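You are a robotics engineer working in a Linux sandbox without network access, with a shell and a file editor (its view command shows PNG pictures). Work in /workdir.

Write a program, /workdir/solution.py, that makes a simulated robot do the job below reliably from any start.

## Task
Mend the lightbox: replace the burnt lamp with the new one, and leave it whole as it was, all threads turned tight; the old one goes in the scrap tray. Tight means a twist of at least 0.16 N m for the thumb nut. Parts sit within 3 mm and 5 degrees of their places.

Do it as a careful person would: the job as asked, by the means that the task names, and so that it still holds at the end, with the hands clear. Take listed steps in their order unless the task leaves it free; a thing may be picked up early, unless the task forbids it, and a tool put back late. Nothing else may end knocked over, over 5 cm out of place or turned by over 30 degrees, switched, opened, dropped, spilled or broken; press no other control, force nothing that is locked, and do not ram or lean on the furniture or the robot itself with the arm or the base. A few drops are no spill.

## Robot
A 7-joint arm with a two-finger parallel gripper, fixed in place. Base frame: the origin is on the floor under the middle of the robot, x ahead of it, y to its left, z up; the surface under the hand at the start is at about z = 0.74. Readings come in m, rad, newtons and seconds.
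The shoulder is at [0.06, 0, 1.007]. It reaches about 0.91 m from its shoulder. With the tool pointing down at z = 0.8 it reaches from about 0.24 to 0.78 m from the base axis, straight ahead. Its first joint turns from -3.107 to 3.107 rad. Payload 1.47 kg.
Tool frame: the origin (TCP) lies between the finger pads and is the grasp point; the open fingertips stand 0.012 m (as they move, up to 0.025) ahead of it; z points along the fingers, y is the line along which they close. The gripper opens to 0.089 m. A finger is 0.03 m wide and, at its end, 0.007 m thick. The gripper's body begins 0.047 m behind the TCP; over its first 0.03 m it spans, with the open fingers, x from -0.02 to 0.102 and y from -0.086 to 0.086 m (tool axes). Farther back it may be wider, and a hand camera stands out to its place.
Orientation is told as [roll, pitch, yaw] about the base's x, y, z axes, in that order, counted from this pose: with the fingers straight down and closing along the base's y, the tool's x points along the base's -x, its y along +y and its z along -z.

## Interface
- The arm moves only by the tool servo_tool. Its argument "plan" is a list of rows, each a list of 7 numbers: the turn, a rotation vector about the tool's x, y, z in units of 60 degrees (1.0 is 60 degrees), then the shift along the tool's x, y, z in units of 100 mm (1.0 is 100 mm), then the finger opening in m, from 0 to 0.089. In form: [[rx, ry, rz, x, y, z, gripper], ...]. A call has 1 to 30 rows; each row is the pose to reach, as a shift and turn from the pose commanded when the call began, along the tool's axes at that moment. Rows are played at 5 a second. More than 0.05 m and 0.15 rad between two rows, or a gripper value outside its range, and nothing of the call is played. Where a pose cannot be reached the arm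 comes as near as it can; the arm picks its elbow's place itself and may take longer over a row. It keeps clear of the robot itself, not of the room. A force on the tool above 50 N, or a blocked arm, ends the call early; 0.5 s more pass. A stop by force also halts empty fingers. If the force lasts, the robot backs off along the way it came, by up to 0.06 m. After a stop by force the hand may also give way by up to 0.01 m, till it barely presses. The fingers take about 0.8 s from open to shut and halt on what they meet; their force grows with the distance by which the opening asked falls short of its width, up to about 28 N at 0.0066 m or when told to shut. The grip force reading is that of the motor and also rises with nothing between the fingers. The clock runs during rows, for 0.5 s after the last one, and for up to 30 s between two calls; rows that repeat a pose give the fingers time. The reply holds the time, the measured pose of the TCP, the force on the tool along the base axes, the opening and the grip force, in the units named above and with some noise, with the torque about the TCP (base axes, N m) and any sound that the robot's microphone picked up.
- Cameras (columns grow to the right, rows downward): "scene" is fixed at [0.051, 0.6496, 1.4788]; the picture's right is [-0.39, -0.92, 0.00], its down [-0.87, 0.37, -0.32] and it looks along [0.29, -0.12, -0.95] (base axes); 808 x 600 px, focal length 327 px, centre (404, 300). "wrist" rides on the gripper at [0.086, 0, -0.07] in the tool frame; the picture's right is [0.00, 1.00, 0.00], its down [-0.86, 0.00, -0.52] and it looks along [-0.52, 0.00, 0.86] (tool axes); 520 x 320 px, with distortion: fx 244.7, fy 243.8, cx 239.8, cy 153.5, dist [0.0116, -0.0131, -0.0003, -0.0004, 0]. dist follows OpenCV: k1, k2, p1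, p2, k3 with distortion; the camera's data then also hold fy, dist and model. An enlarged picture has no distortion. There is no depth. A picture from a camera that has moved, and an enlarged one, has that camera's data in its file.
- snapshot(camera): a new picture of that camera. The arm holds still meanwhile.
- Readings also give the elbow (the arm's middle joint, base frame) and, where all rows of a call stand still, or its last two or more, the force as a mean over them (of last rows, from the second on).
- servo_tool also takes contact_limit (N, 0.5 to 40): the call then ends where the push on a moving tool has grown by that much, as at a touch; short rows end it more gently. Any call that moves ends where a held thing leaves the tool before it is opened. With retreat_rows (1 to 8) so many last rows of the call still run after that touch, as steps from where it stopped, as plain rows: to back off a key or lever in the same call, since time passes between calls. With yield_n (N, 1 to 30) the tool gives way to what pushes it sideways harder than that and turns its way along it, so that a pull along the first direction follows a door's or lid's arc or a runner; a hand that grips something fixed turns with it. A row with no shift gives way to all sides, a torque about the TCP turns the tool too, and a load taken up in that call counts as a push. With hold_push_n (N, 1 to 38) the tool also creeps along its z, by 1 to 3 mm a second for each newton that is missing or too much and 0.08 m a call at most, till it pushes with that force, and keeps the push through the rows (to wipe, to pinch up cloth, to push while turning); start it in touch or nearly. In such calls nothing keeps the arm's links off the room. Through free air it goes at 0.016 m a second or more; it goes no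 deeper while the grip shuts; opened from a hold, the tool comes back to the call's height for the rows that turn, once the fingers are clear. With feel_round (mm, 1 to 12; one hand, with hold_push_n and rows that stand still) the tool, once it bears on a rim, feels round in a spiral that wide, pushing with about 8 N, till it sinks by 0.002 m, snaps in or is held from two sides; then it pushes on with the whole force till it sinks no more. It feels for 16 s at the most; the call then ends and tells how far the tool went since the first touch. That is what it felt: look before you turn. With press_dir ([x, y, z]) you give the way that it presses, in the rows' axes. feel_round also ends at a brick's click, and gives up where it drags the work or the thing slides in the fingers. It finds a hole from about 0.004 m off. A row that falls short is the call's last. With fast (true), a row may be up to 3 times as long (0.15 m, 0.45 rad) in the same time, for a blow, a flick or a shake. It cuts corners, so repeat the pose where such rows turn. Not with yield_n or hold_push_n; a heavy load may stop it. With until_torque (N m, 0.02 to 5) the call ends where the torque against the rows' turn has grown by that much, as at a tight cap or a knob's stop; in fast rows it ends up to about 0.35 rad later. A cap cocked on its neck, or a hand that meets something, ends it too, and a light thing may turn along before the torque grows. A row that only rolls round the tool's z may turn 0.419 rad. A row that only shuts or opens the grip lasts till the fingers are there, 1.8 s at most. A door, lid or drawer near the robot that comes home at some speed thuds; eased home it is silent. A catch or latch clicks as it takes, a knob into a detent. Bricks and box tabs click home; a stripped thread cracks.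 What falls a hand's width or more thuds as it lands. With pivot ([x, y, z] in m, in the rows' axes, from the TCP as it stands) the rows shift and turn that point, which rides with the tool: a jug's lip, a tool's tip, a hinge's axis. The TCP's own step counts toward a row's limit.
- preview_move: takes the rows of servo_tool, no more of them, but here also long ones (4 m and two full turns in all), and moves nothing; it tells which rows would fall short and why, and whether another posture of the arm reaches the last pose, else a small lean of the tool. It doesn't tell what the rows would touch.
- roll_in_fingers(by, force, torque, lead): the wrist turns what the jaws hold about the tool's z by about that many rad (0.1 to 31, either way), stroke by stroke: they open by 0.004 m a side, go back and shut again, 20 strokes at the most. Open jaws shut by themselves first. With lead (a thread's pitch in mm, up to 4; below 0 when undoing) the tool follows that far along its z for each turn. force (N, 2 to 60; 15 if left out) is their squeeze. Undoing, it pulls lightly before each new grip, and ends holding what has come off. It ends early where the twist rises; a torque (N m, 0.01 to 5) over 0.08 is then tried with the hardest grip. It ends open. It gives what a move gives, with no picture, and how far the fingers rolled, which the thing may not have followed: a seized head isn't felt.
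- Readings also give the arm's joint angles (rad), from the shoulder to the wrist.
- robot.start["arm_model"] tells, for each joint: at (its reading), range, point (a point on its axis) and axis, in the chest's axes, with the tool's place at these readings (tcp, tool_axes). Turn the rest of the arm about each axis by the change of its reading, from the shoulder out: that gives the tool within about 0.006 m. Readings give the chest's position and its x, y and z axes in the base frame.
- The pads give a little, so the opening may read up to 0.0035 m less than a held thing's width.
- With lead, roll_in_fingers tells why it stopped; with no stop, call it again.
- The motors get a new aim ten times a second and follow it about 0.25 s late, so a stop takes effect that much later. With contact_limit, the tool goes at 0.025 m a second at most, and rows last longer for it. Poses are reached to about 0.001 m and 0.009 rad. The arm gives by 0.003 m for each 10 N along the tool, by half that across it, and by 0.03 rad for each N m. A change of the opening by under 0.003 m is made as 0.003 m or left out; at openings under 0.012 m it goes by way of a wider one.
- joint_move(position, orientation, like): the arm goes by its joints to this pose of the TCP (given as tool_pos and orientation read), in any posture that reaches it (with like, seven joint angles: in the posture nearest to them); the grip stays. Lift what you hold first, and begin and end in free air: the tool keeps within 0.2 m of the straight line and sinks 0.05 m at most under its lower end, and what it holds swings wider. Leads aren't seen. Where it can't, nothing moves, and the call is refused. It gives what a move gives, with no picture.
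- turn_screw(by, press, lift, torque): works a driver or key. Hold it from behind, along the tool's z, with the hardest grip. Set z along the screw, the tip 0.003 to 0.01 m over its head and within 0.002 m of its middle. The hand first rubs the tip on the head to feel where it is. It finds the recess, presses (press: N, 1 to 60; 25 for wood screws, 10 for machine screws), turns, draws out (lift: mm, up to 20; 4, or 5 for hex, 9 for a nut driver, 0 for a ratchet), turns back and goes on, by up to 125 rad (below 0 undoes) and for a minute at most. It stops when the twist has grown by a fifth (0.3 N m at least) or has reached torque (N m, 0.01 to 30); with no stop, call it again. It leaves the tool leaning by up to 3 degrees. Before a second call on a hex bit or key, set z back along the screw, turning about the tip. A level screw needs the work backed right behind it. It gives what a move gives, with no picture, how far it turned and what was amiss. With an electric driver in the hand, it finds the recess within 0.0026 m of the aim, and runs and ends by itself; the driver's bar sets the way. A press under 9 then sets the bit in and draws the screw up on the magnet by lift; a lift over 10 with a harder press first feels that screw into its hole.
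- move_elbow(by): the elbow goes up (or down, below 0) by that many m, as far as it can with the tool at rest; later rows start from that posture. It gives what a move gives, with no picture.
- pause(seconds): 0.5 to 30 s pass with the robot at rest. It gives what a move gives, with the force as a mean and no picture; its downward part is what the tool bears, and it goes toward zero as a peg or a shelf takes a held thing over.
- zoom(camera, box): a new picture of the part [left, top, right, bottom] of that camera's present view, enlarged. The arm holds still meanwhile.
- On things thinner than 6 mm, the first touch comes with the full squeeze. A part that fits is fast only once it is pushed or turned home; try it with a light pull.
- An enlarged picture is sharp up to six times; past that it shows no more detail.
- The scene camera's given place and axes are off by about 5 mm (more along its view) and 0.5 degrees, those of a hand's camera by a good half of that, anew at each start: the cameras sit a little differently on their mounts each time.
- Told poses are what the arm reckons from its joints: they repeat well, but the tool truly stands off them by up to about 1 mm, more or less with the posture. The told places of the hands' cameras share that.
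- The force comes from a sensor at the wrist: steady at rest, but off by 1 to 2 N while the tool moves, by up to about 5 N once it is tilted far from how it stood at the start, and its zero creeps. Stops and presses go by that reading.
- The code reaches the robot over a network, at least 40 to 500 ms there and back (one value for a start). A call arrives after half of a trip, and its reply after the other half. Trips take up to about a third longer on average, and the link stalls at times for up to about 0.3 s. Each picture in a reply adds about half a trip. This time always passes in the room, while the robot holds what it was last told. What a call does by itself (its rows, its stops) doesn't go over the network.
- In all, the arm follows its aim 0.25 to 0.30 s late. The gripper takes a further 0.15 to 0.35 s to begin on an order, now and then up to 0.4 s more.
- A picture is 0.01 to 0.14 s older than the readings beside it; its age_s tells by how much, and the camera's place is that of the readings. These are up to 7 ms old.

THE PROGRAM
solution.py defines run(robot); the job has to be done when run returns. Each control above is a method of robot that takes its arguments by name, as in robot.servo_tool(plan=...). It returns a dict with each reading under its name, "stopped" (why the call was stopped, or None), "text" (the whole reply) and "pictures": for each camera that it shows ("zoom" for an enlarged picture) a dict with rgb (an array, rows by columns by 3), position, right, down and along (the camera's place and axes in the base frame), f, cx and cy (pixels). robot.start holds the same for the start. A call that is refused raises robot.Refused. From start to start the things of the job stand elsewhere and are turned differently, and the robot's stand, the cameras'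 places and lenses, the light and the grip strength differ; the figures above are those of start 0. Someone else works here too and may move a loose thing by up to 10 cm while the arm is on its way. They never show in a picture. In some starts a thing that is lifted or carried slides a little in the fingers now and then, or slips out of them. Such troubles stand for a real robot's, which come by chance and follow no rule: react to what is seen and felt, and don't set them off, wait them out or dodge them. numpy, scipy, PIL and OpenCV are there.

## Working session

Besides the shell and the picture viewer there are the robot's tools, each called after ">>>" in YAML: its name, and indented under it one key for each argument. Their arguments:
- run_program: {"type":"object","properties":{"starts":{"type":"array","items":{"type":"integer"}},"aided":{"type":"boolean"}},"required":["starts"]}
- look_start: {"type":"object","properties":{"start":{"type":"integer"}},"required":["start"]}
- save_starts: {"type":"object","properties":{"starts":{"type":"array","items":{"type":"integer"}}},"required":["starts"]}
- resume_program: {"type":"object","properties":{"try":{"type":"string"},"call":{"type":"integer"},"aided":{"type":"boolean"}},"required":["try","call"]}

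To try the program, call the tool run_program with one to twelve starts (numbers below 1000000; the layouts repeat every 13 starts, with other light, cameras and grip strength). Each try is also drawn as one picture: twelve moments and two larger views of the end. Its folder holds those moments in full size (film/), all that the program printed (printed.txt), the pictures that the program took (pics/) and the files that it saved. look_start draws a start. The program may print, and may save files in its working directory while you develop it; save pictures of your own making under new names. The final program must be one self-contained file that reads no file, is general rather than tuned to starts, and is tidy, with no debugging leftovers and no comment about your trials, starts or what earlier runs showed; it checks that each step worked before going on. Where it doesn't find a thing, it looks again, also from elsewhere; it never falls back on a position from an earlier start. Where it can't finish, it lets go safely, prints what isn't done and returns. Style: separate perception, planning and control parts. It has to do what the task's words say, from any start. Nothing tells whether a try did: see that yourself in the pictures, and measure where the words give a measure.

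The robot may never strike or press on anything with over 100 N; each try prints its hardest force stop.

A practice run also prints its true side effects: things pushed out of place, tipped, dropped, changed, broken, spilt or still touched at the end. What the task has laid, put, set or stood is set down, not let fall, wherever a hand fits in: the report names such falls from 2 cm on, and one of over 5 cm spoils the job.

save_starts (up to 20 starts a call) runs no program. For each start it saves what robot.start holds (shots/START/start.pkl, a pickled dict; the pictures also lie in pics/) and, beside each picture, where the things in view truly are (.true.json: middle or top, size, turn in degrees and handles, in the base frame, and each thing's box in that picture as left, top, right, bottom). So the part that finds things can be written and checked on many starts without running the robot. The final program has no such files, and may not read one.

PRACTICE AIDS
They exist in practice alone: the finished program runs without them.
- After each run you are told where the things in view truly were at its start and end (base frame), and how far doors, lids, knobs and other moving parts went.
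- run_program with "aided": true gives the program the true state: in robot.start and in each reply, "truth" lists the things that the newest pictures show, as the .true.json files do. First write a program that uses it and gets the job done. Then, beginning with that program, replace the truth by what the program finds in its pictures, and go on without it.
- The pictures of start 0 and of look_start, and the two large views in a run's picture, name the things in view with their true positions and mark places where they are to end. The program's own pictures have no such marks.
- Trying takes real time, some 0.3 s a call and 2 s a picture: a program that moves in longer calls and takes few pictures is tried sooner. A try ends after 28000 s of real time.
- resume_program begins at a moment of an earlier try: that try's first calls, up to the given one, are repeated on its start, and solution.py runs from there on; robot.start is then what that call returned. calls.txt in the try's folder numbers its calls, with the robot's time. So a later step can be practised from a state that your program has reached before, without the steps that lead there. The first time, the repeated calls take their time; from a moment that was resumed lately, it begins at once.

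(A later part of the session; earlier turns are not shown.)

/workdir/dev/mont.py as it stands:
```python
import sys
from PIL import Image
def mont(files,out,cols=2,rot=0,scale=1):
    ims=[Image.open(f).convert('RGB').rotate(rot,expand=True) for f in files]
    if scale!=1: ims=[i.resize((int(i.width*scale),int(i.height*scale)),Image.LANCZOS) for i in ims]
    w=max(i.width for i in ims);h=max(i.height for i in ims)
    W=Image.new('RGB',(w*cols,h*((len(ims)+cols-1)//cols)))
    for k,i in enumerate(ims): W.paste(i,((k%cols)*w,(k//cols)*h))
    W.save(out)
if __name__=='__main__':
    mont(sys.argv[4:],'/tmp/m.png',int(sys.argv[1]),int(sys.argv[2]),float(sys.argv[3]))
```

```bash
cd /workdir; cat dev/e3.py; cat dev/o1.py; ls runs; cat shots/3/*.true.json 2>/dev/null | head -c 3000; ls shots/3 shots/3/pics
```

```text
def pose(p,rho,tilt=(0,0,0)):
    return rot(tilt)@down(az(p)+np.pi+rho)
def run(robot):
    a=Arm(robot); data=[]
    def rec(tag):
        pic=a.snap(); data.append(dict(tag=tag,pic=pic,truth=a.truth,last={k:v for k,v in a.last.items() if k not in('pictures','truth')}))
    box=a.find('lightbox housing')[0]; c=np.array(box['centre']); A0=az(c)
    def sv(A,r,z,pitch):
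        p=np.array([0.06+r*np.cos(A),r*np.sin(A),z]); return p,pose(p,0,pitch*np.array([np.sin(A),-np.cos(A),0]))
    side=1 if az(a.p)>A0 else -1
    first=True
    for A,r,z,pitch in [(A0+side*0.5,0.45,1.04,0.5),(A0,0.45,1.04,0.5),(A0-side*0.5,0.45,1.04,0.5),(A0-side*0.3,0.62,1.05,0.8),(A0+side*0.3,0.62,1.05,0.8)]:
        p,R=sv(A,r,z,pitch)
        if first:
            a.take(robot.joint_move(position=list(map(float,p)),orientation=list(map(float,to_o(R))),like=[float(A),0,0,1.8,0,1.8,0])); a.cp,a.cR=p,R; first=False
            print(a.last['joint angles'])
        else: a.go(p,R,hold=1)
        rec('survey')
    s=a.snap('scene'); data.append(dict(tag='scene',pic=s,truth=a.truth))
    r=min(np.hypot(c[0]-0.06,c[1]),0.66)
    p=np.array([0.06+r*np.cos(A0),r*np.sin(A0),0.90])
    a.go(p-[0.04*np.cos(A0),0.04*np.sin(A0),-0.06],pose(p,0))
    for rho,z in [(-2.3,0.92),(-1.2,0.87),(0,0.90),(1.2,0.87),(2.3,0.92)]:
        turn_to(a,A0+np.pi+rho,[p[0],p[1],z]); a.go(hold=1); rec('near')
    print(a.last['joint angles'])
    seen={}
    for d in data:
        for t in d['truth']:
            if t['name'] in('leaflet',): seen[tuple(t['centre'])]=t['yaw']
    print(seen)
    pickle.dump(data,open('data.pkl','wb'))
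import pickle,glob,numpy as np,cv2
def undist(p):
    K=np.array([[p['f'],0,p['cx']],[0,p.get('fy',p['f']),p['cy']],[0,0,1]])
    return cv2.undistort(p['rgb'],K,np.array(p['dist'])) if 'dist' in p else p['rgb']
def ortho(p,X):
    d=X-p['position']; z=d@p['along']
    u=p['cx']+p['f']*(d@p['right'])/z; v=p['cy']+p.get('fy',p['f'])*(d@p['down'])/z
    u[z<0.05]=-10
    return cv2.remap(undist(p),u.astype('f4'),v.astype('f4'),cv2.INTER_LINEAR)
rows=[]
for s in (2,8,9,11):
    D=pickle.load(open(f'../runs/015_start{s}/data.pkl','rb'))
    c=[t for t in D[-1]['truth'] if t['name']=='lightbox housing'][0]['centre']
    g=np.arange(-130,130)*0.004
    X=np.stack(list(np.meshgrid(c[0]-g,c[1]-g,indexing='ij'))+[np.full((260,260),0.74)],-1)
    rows.append(np.hstack([ortho(d['pic'],X) for d in D[:6]]))
cv2.imwrite('/tmp/m.png',np.vstack(rows)[...,::-1])
002_start0
003_start0
004_start0
005_start0
006_start0
007_start1
008_start3
009_start3
010_start3
011_start3
012_start3
013_start3
014_start3
015_start1
015_start11
015_start12
015_start2
015_start4
015_start5
015_start7
015_start8
015_start9
shots/3:
pics
start.pkl

shots/3/pics:
000_scene.json
000_scene.png
000_scene.true.json
000_wrist.json
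000_wrist.png
000_wrist.true.json
```

```bash
cd /workdir/dev; python o1.py; cat ../shots/3/pics/000_scene.true.json | head -c 2500
```

```text
{"time_s": 0.0, "things": [{"name": "lightbox housing", "centre": [0.643, 0.233, 0.768], "size": [0.284, 0.064, 0.056], "yaw": -81.0, "tilt": 0, "foot_top_z": [0.74, 0.796], "box": [331, 260, 450, 399]}, {"name": "new lamp", "centre": [0.722, 0.03, 0.75], "size": [0.15, 0.018, 0.02], "yaw": -154.0, "tilt": 0, "foot_top_z": [0.74, 0.76], "box": [395, 219, 471, 245]}, {"name": "sign face", "centre": [0.643, 0.233, 0.765], "size": [0.24, 0.052, 0.018], "yaw": -81.0, "tilt": 0, "foot_top_z": [0.756, 0.774], "box": [340, 271, 443, 381]}, {"name": "face frame", "centre": [0.643, 0.233, 0.779], "size": [0.244, 0.056, 0.01], "yaw": -81.0, "tilt": 0, "foot_top_z": [0.774, 0.784], "box": [337, 254, 445, 378]}, {"name": "thumb nut", "centre": [0.626, 0.337, 0.791], "size": [0.026, 0.026, 0.014], "yaw": -81.0, "tilt": 0, "foot_top_z": [0.784, 0.798], "box": [348, 346, 366, 364]}, {"name": "thumb nut", "centre": [0.66, 0.128, 0.791], "size": [0.026, 0.026, 0.014], "yaw": -81.0, "tilt": 0, "foot_top_z": [0.784, 0.798], "box": [420, 255, 435, 269]}, {"name": "scrap tray", "top": [0.384, 0.349, 0.744], "size": [0.082, 0.192], "yaw": -45.0}, {"name": "scrap tray", "centre": [0.384, 0.349, 0.752], "size": [0.09, 0.2, 0.025], "yaw": -45.0, "tilt": 0, "foot_top_z": [0.74, 0.765], "box": [409, 438, 574, 528]}]}
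```

View /tmp/m.png

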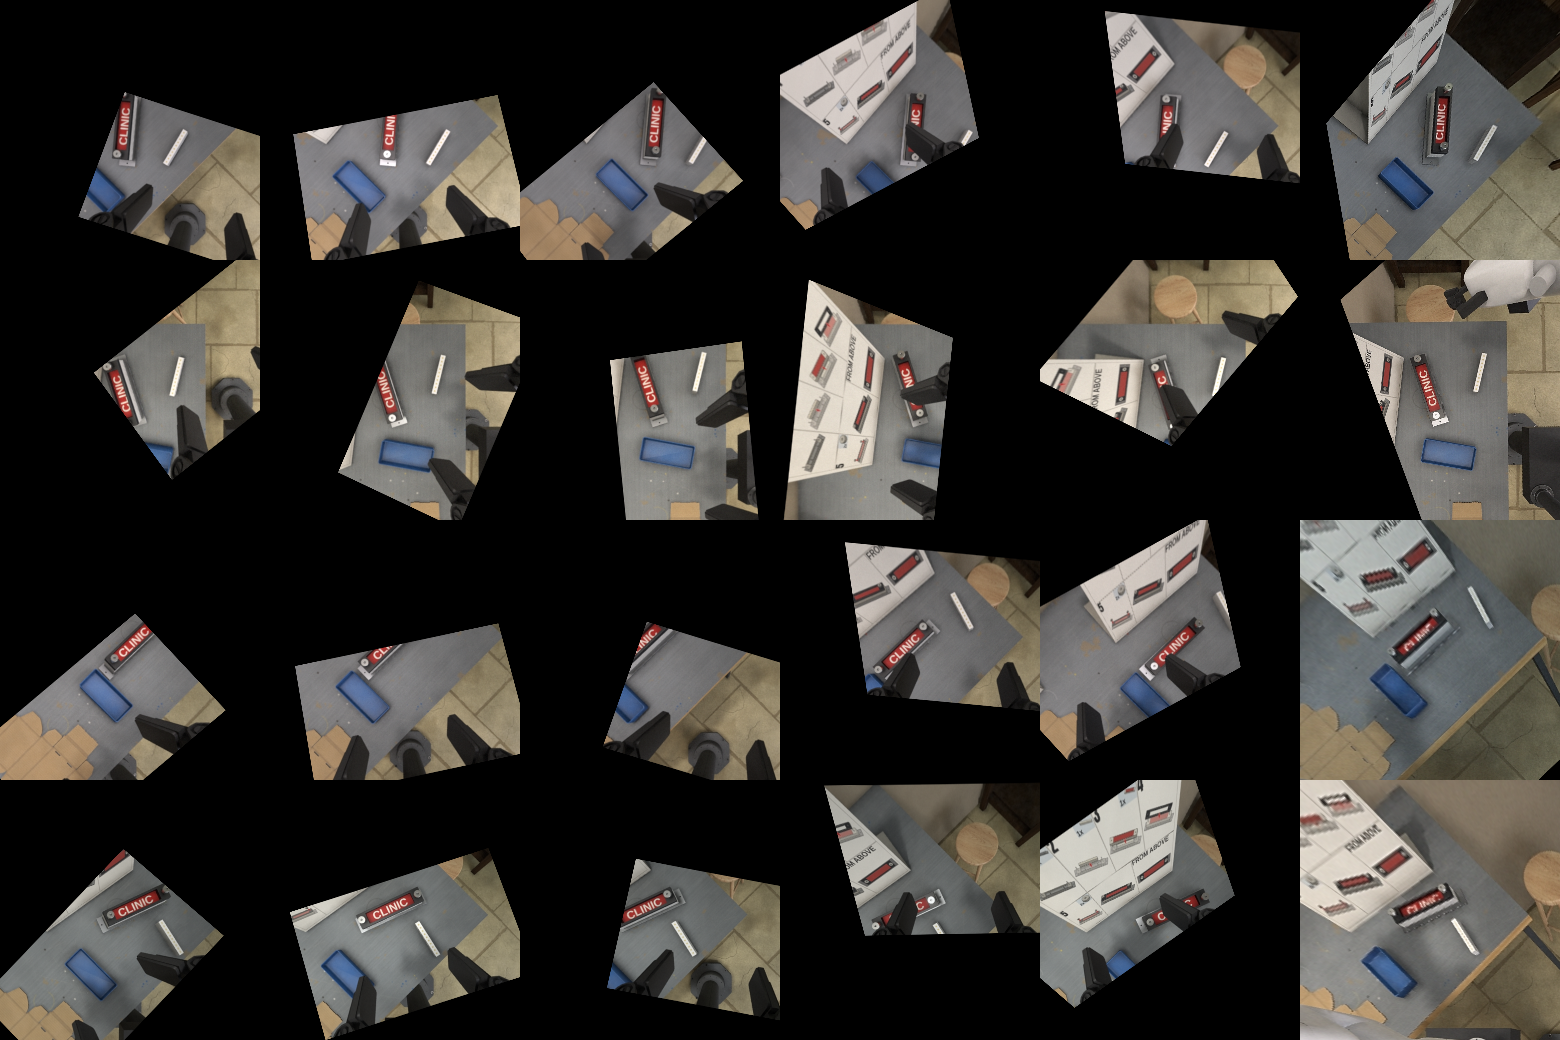

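View /workdir/start0/pics/000_scene.png

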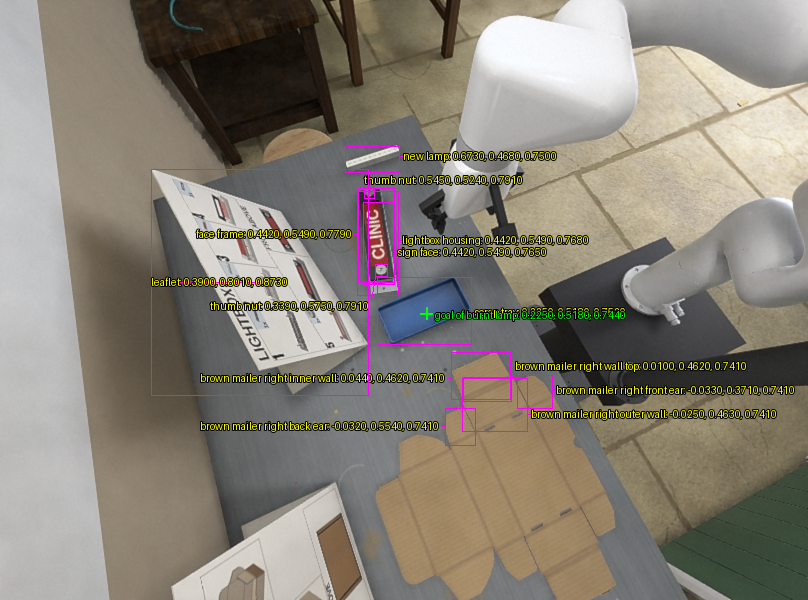

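```bash
cd /workdir; ls runs/008_start3/pics runs/009_start3/pics runs/011_start3/pics runs/006_start0/pics runs/010_start3/pics | grep -v json; python dev/mont.py 3 0 1 $(ls runs/008_start3/pics/*wrist.png | head -12)
```

```text
runs/006_start0/pics:
039_wrist.png
040_zoom.png
042_wrist.png
043_zoom.png
051_wrist.png
053_wrist.png
054_zoom.png
059_wrist.png

runs/008_start3/pics:
000_scene.png
000_wrist.png
034_wrist.png
042_wrist.png
068_wrist.png
075_wrist.png
078_wrist.png
080_wrist.png
082_wrist.png
085_wrist.png
092_wrist.png
094_wrist.png
097_wrist.png
099_wrist.png
102_wrist.png
109_wrist.png
111_wrist.png
113_wrist.png
114_zoom.png

runs/009_start3/pics:
117_wrist.png
126_wrist.png
133_wrist.png
136_wrist.png
138_wrist.png
139_zoom.png
140_zoom.png
143_wrist.png
146_wrist.png
150_wrist.png
153_wrist.png

runs/011_start3/pics:
158_wrist.png
163_wrist.png
171_wrist.png
191_wrist.png
198_wrist.png
204_wrist.png
211_wrist.pngls: cannot access 'runs/010_start3/pics': No such file or directory
```

View /tmp/m.png

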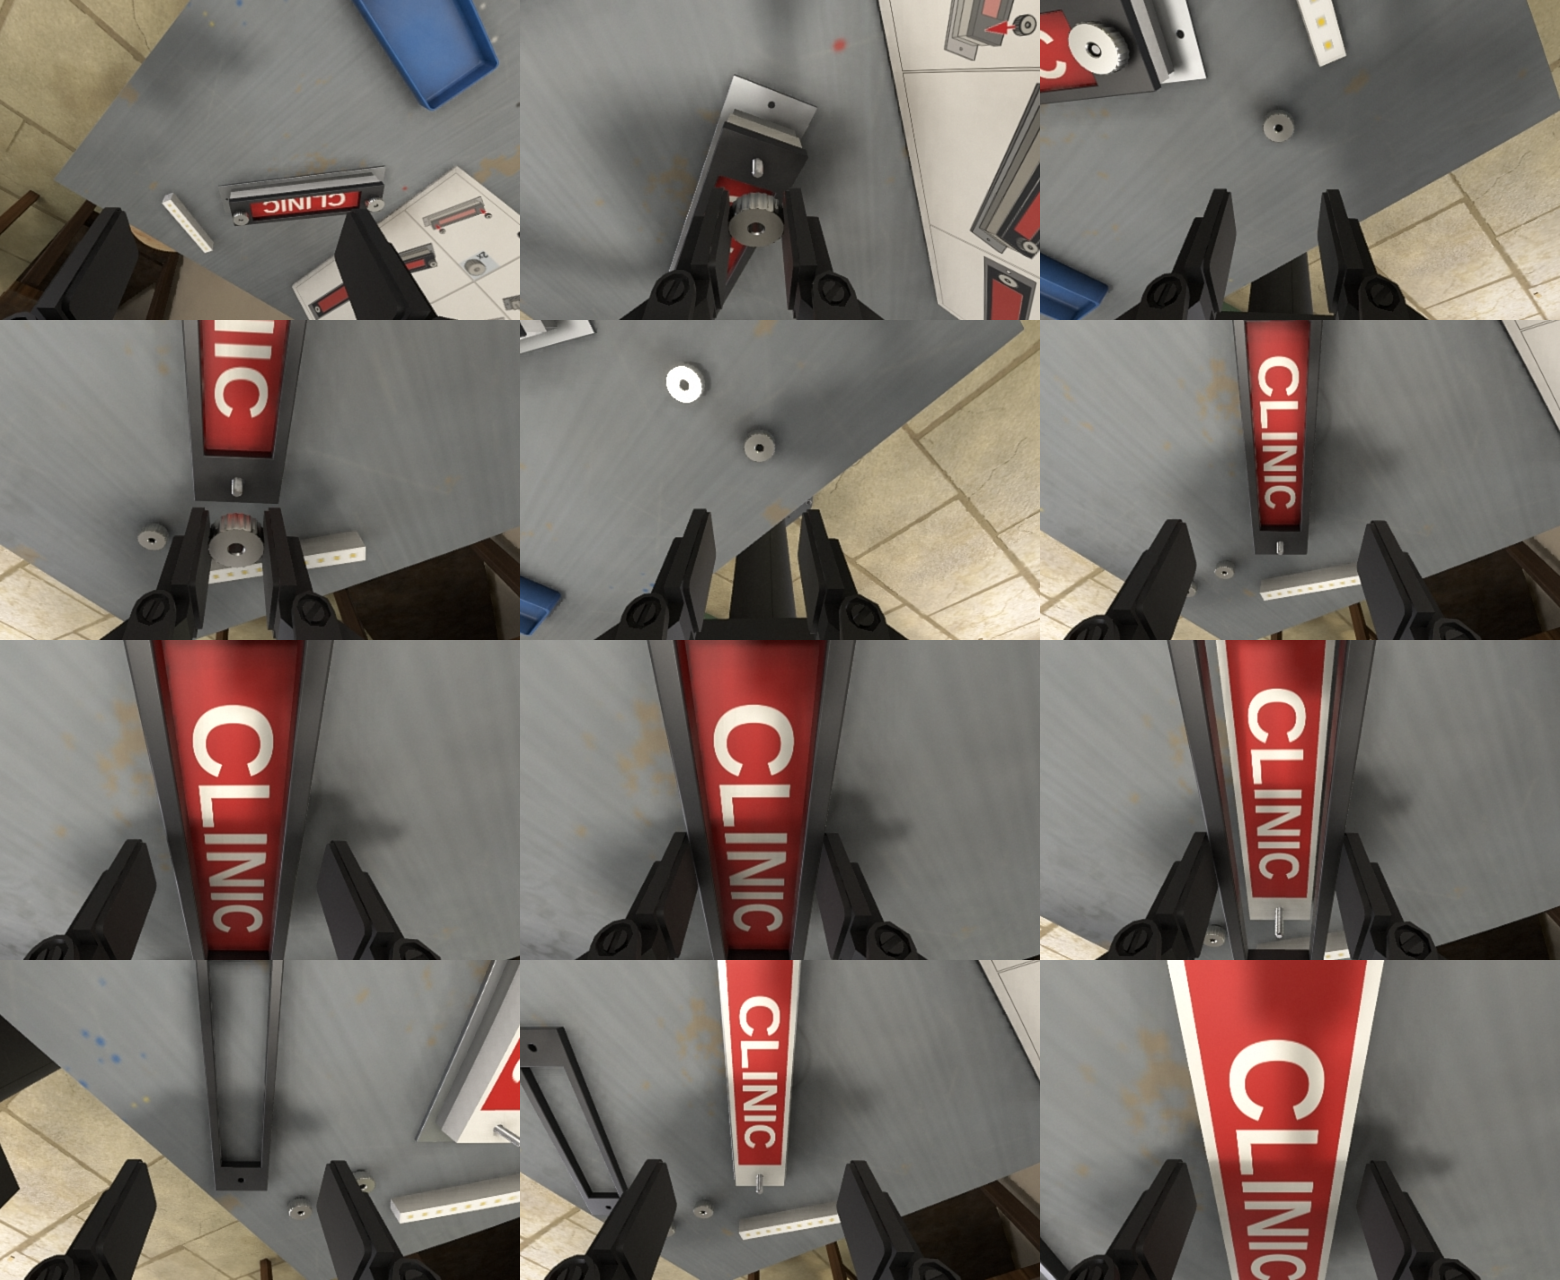

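```bash
cd /workdir; python dev/mont.py 3 0 1 runs/008_start3/pics/{099,102,109,111,113}_wrist.png runs/009_start3/pics/{117,126,133,138,143,146,150}_wrist.png
```

```text
(no output)
```

View /tmp/m.png

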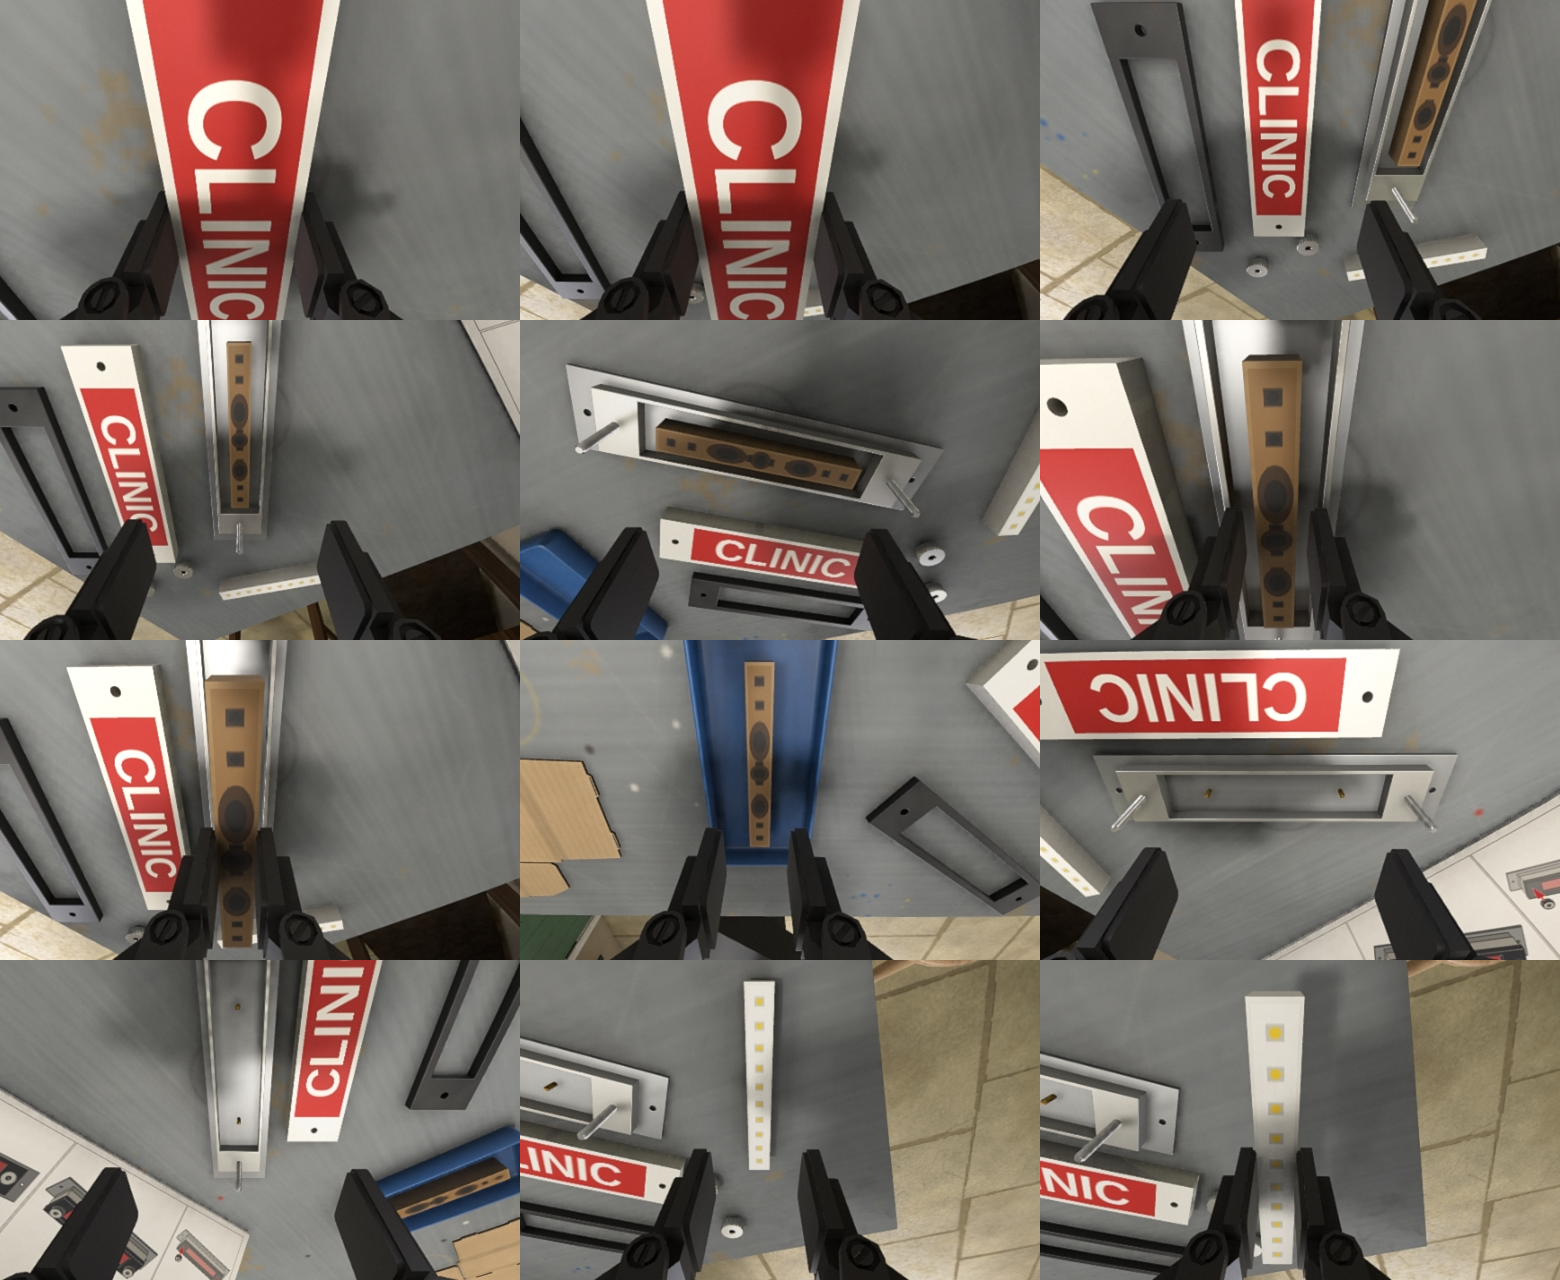

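```bash
cd /workdir; cat runs/008_start3/pics/113_wrist.json; echo; python - <<'E'
import pickle,numpy as np
D=pickle.load(open('runs/015_start2/data.pkl','rb'))
d=D[-1]; print({k:(v if k!='rgb' else v.shape) for k,v in d['pic'].items()}); print(d['last'])
for s in range(13):
    st=pickle.load(open(f'shots/{s}/start.pkl','rb'))
    p=st['pictures']['scene']; print(s,st['tool_pos'],st['chest position'],np.round(p['position'],3),round(p['f']),p['rgb'].shape)
print(st['arm_model'])
E
ls runs/015_start2 runs/015_start2/film; python dev/mont.py 2 0 2 runs/008_start3/pics/113_wrist.png runs/009_start3/pics/138_wrist.png runs/009_start3/pics/139_zoom.png runs/009_start3/pics/140_zoom.png
```

```text
{"position": [0.7233, 0.2651, 0.9294], "right": [0.3752, -0.927, -0.0022], "down": [-0.7916, -0.3215, 0.5196], "along": [-0.4824, -0.1932, -0.8544], "f": 244.7, "cx": 239.8, "cy": 153.5, "fy": 243.8, "dist": [0.0116, -0.0131, -0.0003, -0.0004, 0], "model": "radial", "age_s": 0.041}
{'position': array([0.6409, 0.1752, 0.9898]), 'right': array([ 0.6096,  0.7927, -0.0019]), 'down': array([ 0.6788, -0.5207,  0.5176]), 'along': array([ 0.4093, -0.3169, -0.8556]), 'f': 244.7, 'cx': 239.8, 'cy': 153.5, 'fy': 243.8, 'dist': array([ 0.0116, -0.0131, -0.0003, -0.0004,  0.    ]), 'model': 'radial', 'age_s': 0.056, 'rgb': (320, 520, 3)}
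{'stopped': None, 'text': "t: 42.6\ntool_pos: [0.709, 0.1219, 0.9202]\norientation: [-0.002, 0.0, -0.656]\nft_force: [-0.2, -0.6, 0.0]\nmean force: [-0.26, -0.56, 0.0]\nmoment: [0.08, -0.03, 0.01]\nfinger_gap: 0.0888\nfinger_force: 0.1\njoint angles: [0.379, 0.75, -0.321, 1.127, 0.223, 1.297, -2.407]\nelbow: [0.286, 0.0719, 1.1871]\njoints allow a turn about the tool's z of: [5.76, -0.698]\nchest position: [-0.0001, 0.0001, 1.007]\nchest axes: [[1.0, 0.0, 0.0], [0.0, 1.0, 0.0], [0.0, 0.0, 1.0]]", 't': 42.6, 'tool_pos': [0.709, 0.1219, 0.9202], 'orientation': [-0.002, 0.0, -0.656], 'ft_force': [-0.2, -0.6, 0.0], 'mean force': [-0.26, -0.56, 0.0], 'moment': [0.08, -0.03, 0.01], 'finger_gap': 0.0888, 'finger_force': 0.1, 'joint angles': [0.379, 0.75, -0.321, 1.127, 0.223, 1.297, -2.407], 'elbow': [0.286, 0.0719, 1.1871], "joints allow a turn about the tool's z of": [5.76, -0.698], 'chest position': [-0.0001, 0.0001, 1.007], 'chest axes': [[1.0, 0.0, 0.0], [0.0, 1.0, 0.0], [0.0, 0.0, 1.0]]}
0 [0.2922, 0.4275, 0.9967] [-0.0002, -0.0, 1.007] [0.051 0.65  1.479] 327 (600, 808, 3)
1 [0.4034, -0.2268, 1.065] [-0.0001, 0.0001, 1.007] [ 0.053 -0.499  1.321] 317 (600, 808, 3)
2 [0.4561, -0.0786, 1.045] [-0.0001, 0.0001, 1.007] [0.22  0.647 1.32 ] 401 (600, 808, 3)
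3 [0.4453, 0.1257, 1.0218] [0.0, -0.0001, 1.0069] [0.401 0.498 1.319] 390 (600, 808, 3)
4 [0.3961, -0.1848, 1.0463] [0.0, 0.0, 1.0072] [ 0.052 -0.648  1.32 ] 330 (600, 808, 3)
5 [0.3433, 0.3795, 1.0017] [-0.0001, -0.0001, 1.0072] [ 0.402 -0.647  1.48 ] 362 (600, 808, 3)
6 [0.4744, 0.0854, 1.0056] [-0.0001, 0.0001, 1.0071] [ 0.219 -0.497  1.48 ] 359 (600, 808, 3)
7 [0.4631, 0.0061, 1.0235] [-0.0002, -0.0001, 1.0069] [ 0.222 -0.498  1.321] 330 (600, 808, 3)
8 [0.2677, 0.3465, 1.0338] [0.0001, 0.0001, 1.0072] [0.22  0.499 1.319] 319 (600, 808, 3)
9 [0.294, 0.3522, 1.0711] [0.0003, 0.0001, 1.0068] [ 0.052 -0.648  1.481] 363 (600, 808, 3)
10 [0.4354, 0.0132, 1.0125] [0.0001, -0.0001, 1.0072] [ 0.223 -0.648  1.32 ] 356 (600, 808, 3)
11 [0.2998, 0.3961, 1.0814] [0.0, 0.0002, 1.007] [ 0.052 -0.648  1.48 ] 339 (600, 808, 3)
12 [0.3227, -0.2382, 1.013] [-0.0, -0.0, 1.0069] [ 0.401 -0.647  1.32 ] 412 (600, 808, 3)
{'at': [-0.77091, -0.41696, 0.03019, 2.31326, 0.01082, 1.24582, 2.39459], 'range': [[-3.05433, 3.05433], [-2.02458, 2.05949], [-3.05433, 3.05433], [-0.05236, 3.15905], [-3.05433, 3.05433], [-1.65806, 3.10669], [-3.05433, 3.05433]], 'point': [[0.06, 0.0, 0.0], [0.06, 0.0, 0.0], [-0.0251, 0.0827, 0.2679], [0.0104, 0.0504, 0.2892], [0.2673, -0.1863, 0.253], [0.2673, -0.1863, 0.253], [0.3229, -0.238, 0.1559]], 'axis': [[0.0, 0.0, 1.0], [0.6967, 0.7173, 0.0], [-0.2905, 0.2821, 0.9144], [0.6767, 0.7362, -0.0122], [0.6949, -0.644, -0.32], [0.6793, 0.7339, -0.0019], [-0.0019, -0.0009, -1.0]], 'slides': [False, False, False, False, False, False, False], 'tcp': [0.3226, -0.2382, 0.0061], 'tool_axes': [[-1.0, -0.0003, 0.0019], [-0.0003, 1.0, -0.0009], [-0.0019, -0.0009, -1.0]]}
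runs/015_start2:
calls.txt
data.pkl
film
film.png
pics
printed.txt
solution.py

runs/015_start2/film:
00_0s.png
01_6s.png
02_6s.png
03_12s.png
04_17s.png
05_24s.png
06_24s.png
07_30s.png
08_37s.png
09_43s.png
10_43s.png
11_43s.png
```

View /tmp/m.png

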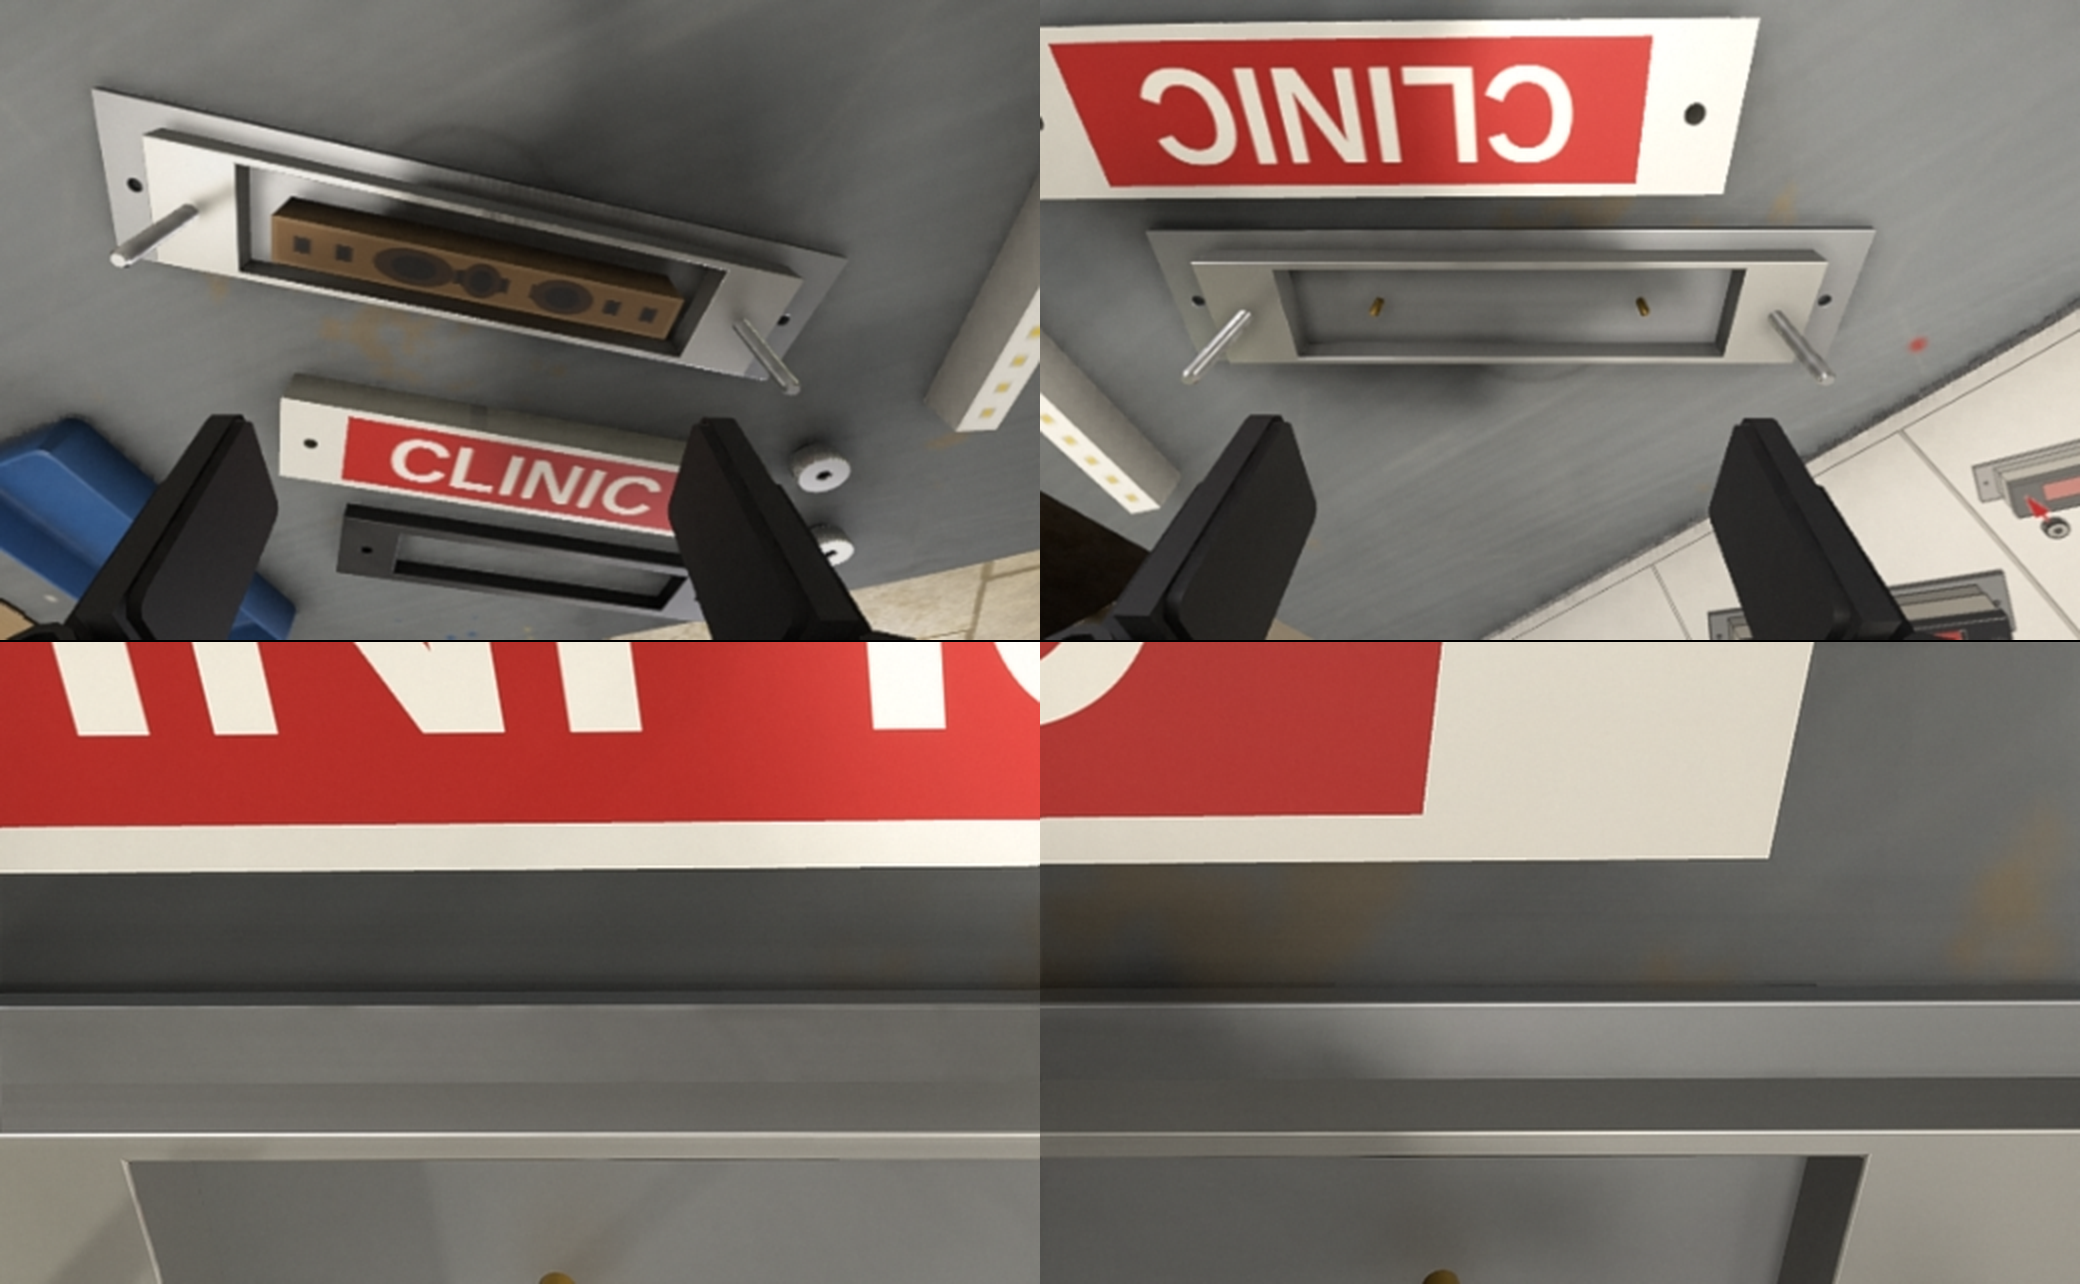

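View /workdir/runs/015_start2/film.png

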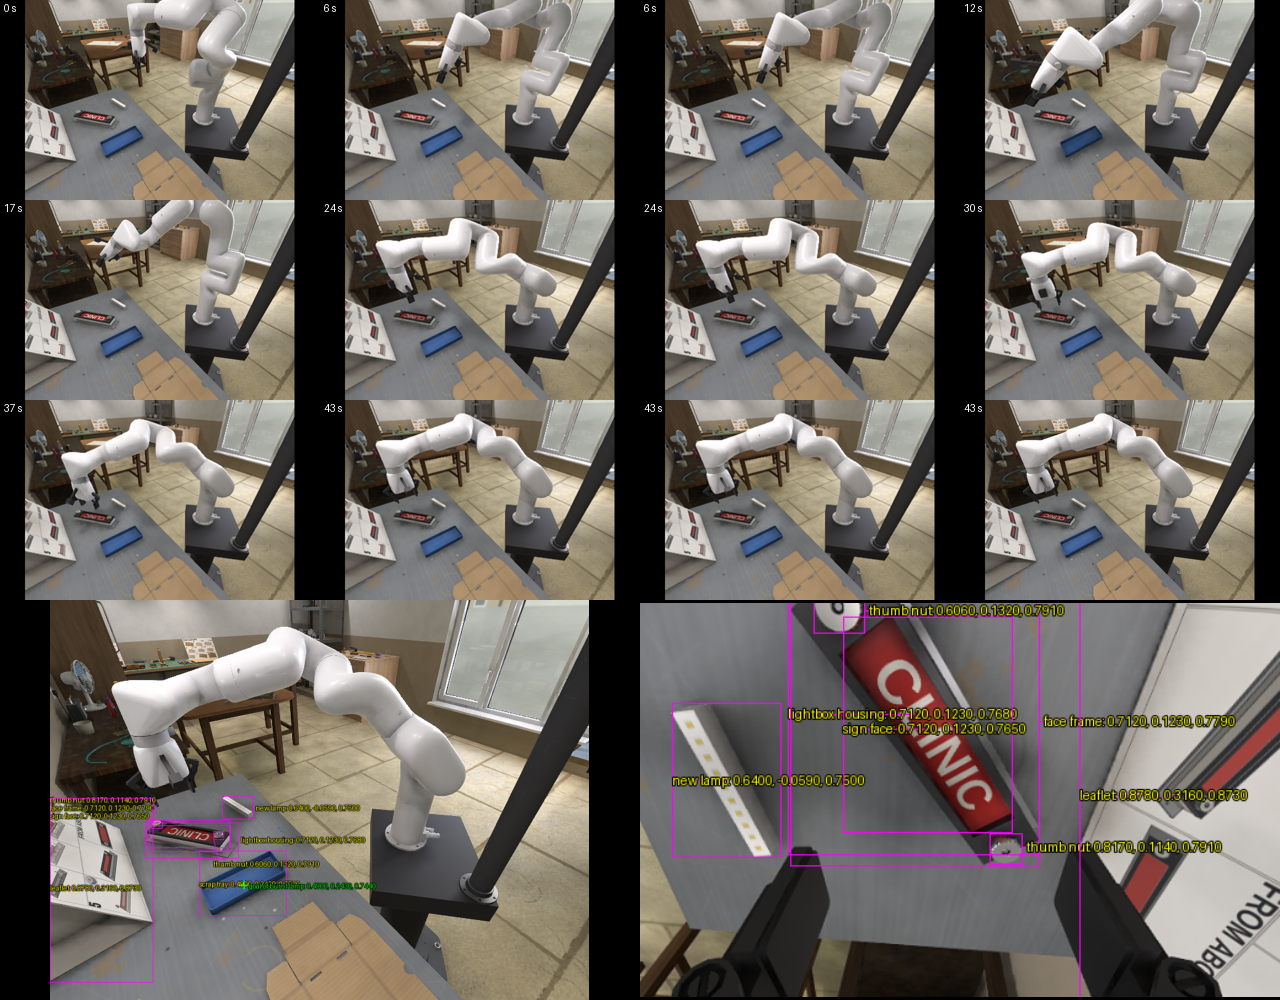

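```bash
mkdir -p /workdir/src; cd /workdir/src
cat > a_basics.py <<'E'
"""Mend the lightbox: open it, swap the burnt lamp for the new one, close it and tighten it.

The file has five parts: the models of the things, perception (pictures to poses), planning
(grasps, paths and free places), control (the arm and its touch) and the job that joins them.
Poses are 4x4 matrices in the base frame; lengths are in metres and angles in radians.
"""
import itertools

import cv2
import numpy as np
from scipy.spatial.transform import Rotation

inverse = np.linalg.inv
norm = np.linalg.norm
UP = np.array([0.0, 0.0, 1.0])


def pose(position=(0, 0, 0), turn=(0, 0, 0)):
    """The pose with this position and rotation vector."""
    result = np.eye(4)
    result[:3, :3] = Rotation.from_rotvec(np.array(turn, float)).as_matrix()
    result[:3, 3] = position
    return result


def flat(x=0.0, y=0.0, z=0.0, yaw=0.0):
    """The pose of a thing that lies level."""
    c, s = np.cos(yaw), np.sin(yaw)
    return np.array([[c, -s, 0, x], [s, c, 0, y], [0, 0, 1, z], [0, 0, 0, 1]], float)


def raised(place, height):
    return flat(z=height) @ place


def at_height(place, z):
    return raised(place, z - place[2, 3])


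def levelled(place, z):
    return flat(place[0, 3], place[1, 3], z, yaw_of(place))


def carried(place, points):
    """Points given in the frame of `place`, expressed in the frame that `place` is given in."""
    return np.asarray(points) @ place[:3, :3].T + place[:3, 3]


def turn_of(place):
    return Rotation.from_matrix(place[:3, :3]).as_rotvec()


def yaw_of(place):
    return np.arctan2(place[1, 0], place[0, 0])


def tilt_of(place):
    return np.arccos(min(1.0, abs(place[2, 2])))


def apart(first, second):
    """The horizontal distance between two poses."""
    return norm(first[:2, 3] - second[:2, 3])


def wrap(angle):
    return (angle + np.pi) % (2 * np.pi) - np.pi


def ramp(value, start, end):
    return np.clip((value - start) / (end - start), 0.0, 1.0)


E
python - <<'E'
import pickle,numpy as np,glob
def proj(p,X):
    d=X-p['position']; z=d@p['along']
    return np.stack([p['cx']+p['f']*(d@p['right'])/z,p['cy']+p['f']*(d@p['down'])/z],-1)
def ring(p,t):
    c=np.array(t['centre']); y=np.radians(t['yaw']); a=np.linspace(0,6.28,200)
    L=np.stack([0.17*np.cos(a),0.09*np.sin(a)],1)@np.array([[np.cos(y),np.sin(y)],[-np.sin(y),np.cos(y)]])+c[:2]
    u=proj(p,np.c_[L,np.full(200,0.74)]).astype(int); h,w=p['rgb'].shape[:2]
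    u=u[(u[:,0]>=0)&(u[:,0]<w)&(u[:,1]>=0)&(u[:,1]<h)]
    return np.median(p['rgb'][u[:,1],u[:,0]],0).astype(int).tolist() if len(u)>30 else None
for f in sorted(glob.glob('../runs/015_start*/data.pkl')):
    D=pickle.load(open(f,'rb')); t=[t for t in D[-1]['truth'] if t['name']=='lightbox housing'][0]
    print(f[12:19],[ring(d['pic'],t) for d in D[1:9]])
E
```

```text
start1/ [[136, 138, 141], [117, 119, 120], [100, 102, 103], [116, 118, 118], [120, 120, 124], [104, 105, 104], [113, 114, 114], [112, 114, 111]]
start11 [[115, 118, 117], [102, 105, 105], [103, 106, 105], [96, 99, 98], [108, 108, 106], [108, 110, 109], [109, 111, 108], [105, 108, 105]]
start12 [[147, 157, 168], [136, 147, 159], [125, 136, 148], [141, 152, 165], [112, 112, 110], [140, 151, 164], [128, 139, 150], [134, 143, 149]]
start2/ [[137, 135, 138], [117, 115, 116], [109, 108, 110], [119, 117, 119], [100, 102, 105], [119, 118, 118], [117, 115, 117], [126, 122, 120]]
start4/ [[131, 134, 135], [132, 135, 135], [114, 116, 116], [110, 112, 112], [113, 111, 110], [108, 110, 110], [115, 116, 115], [112, 112, 112]]
start8/ [[130, 128, 123], [131, 129, 123], [113, 112, 108], [123, 122, 118], [114, 112, 109], [118, 117, 112], [142, 141, 134], [134, 132, 126]]
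start9/ [[118, 117, 122], [121, 119, 120], [110, 109, 109], [107, 105, 108], [90, 92, 100], [110, 109, 109], [117, 114, 113], [99, 97, 98]]
```

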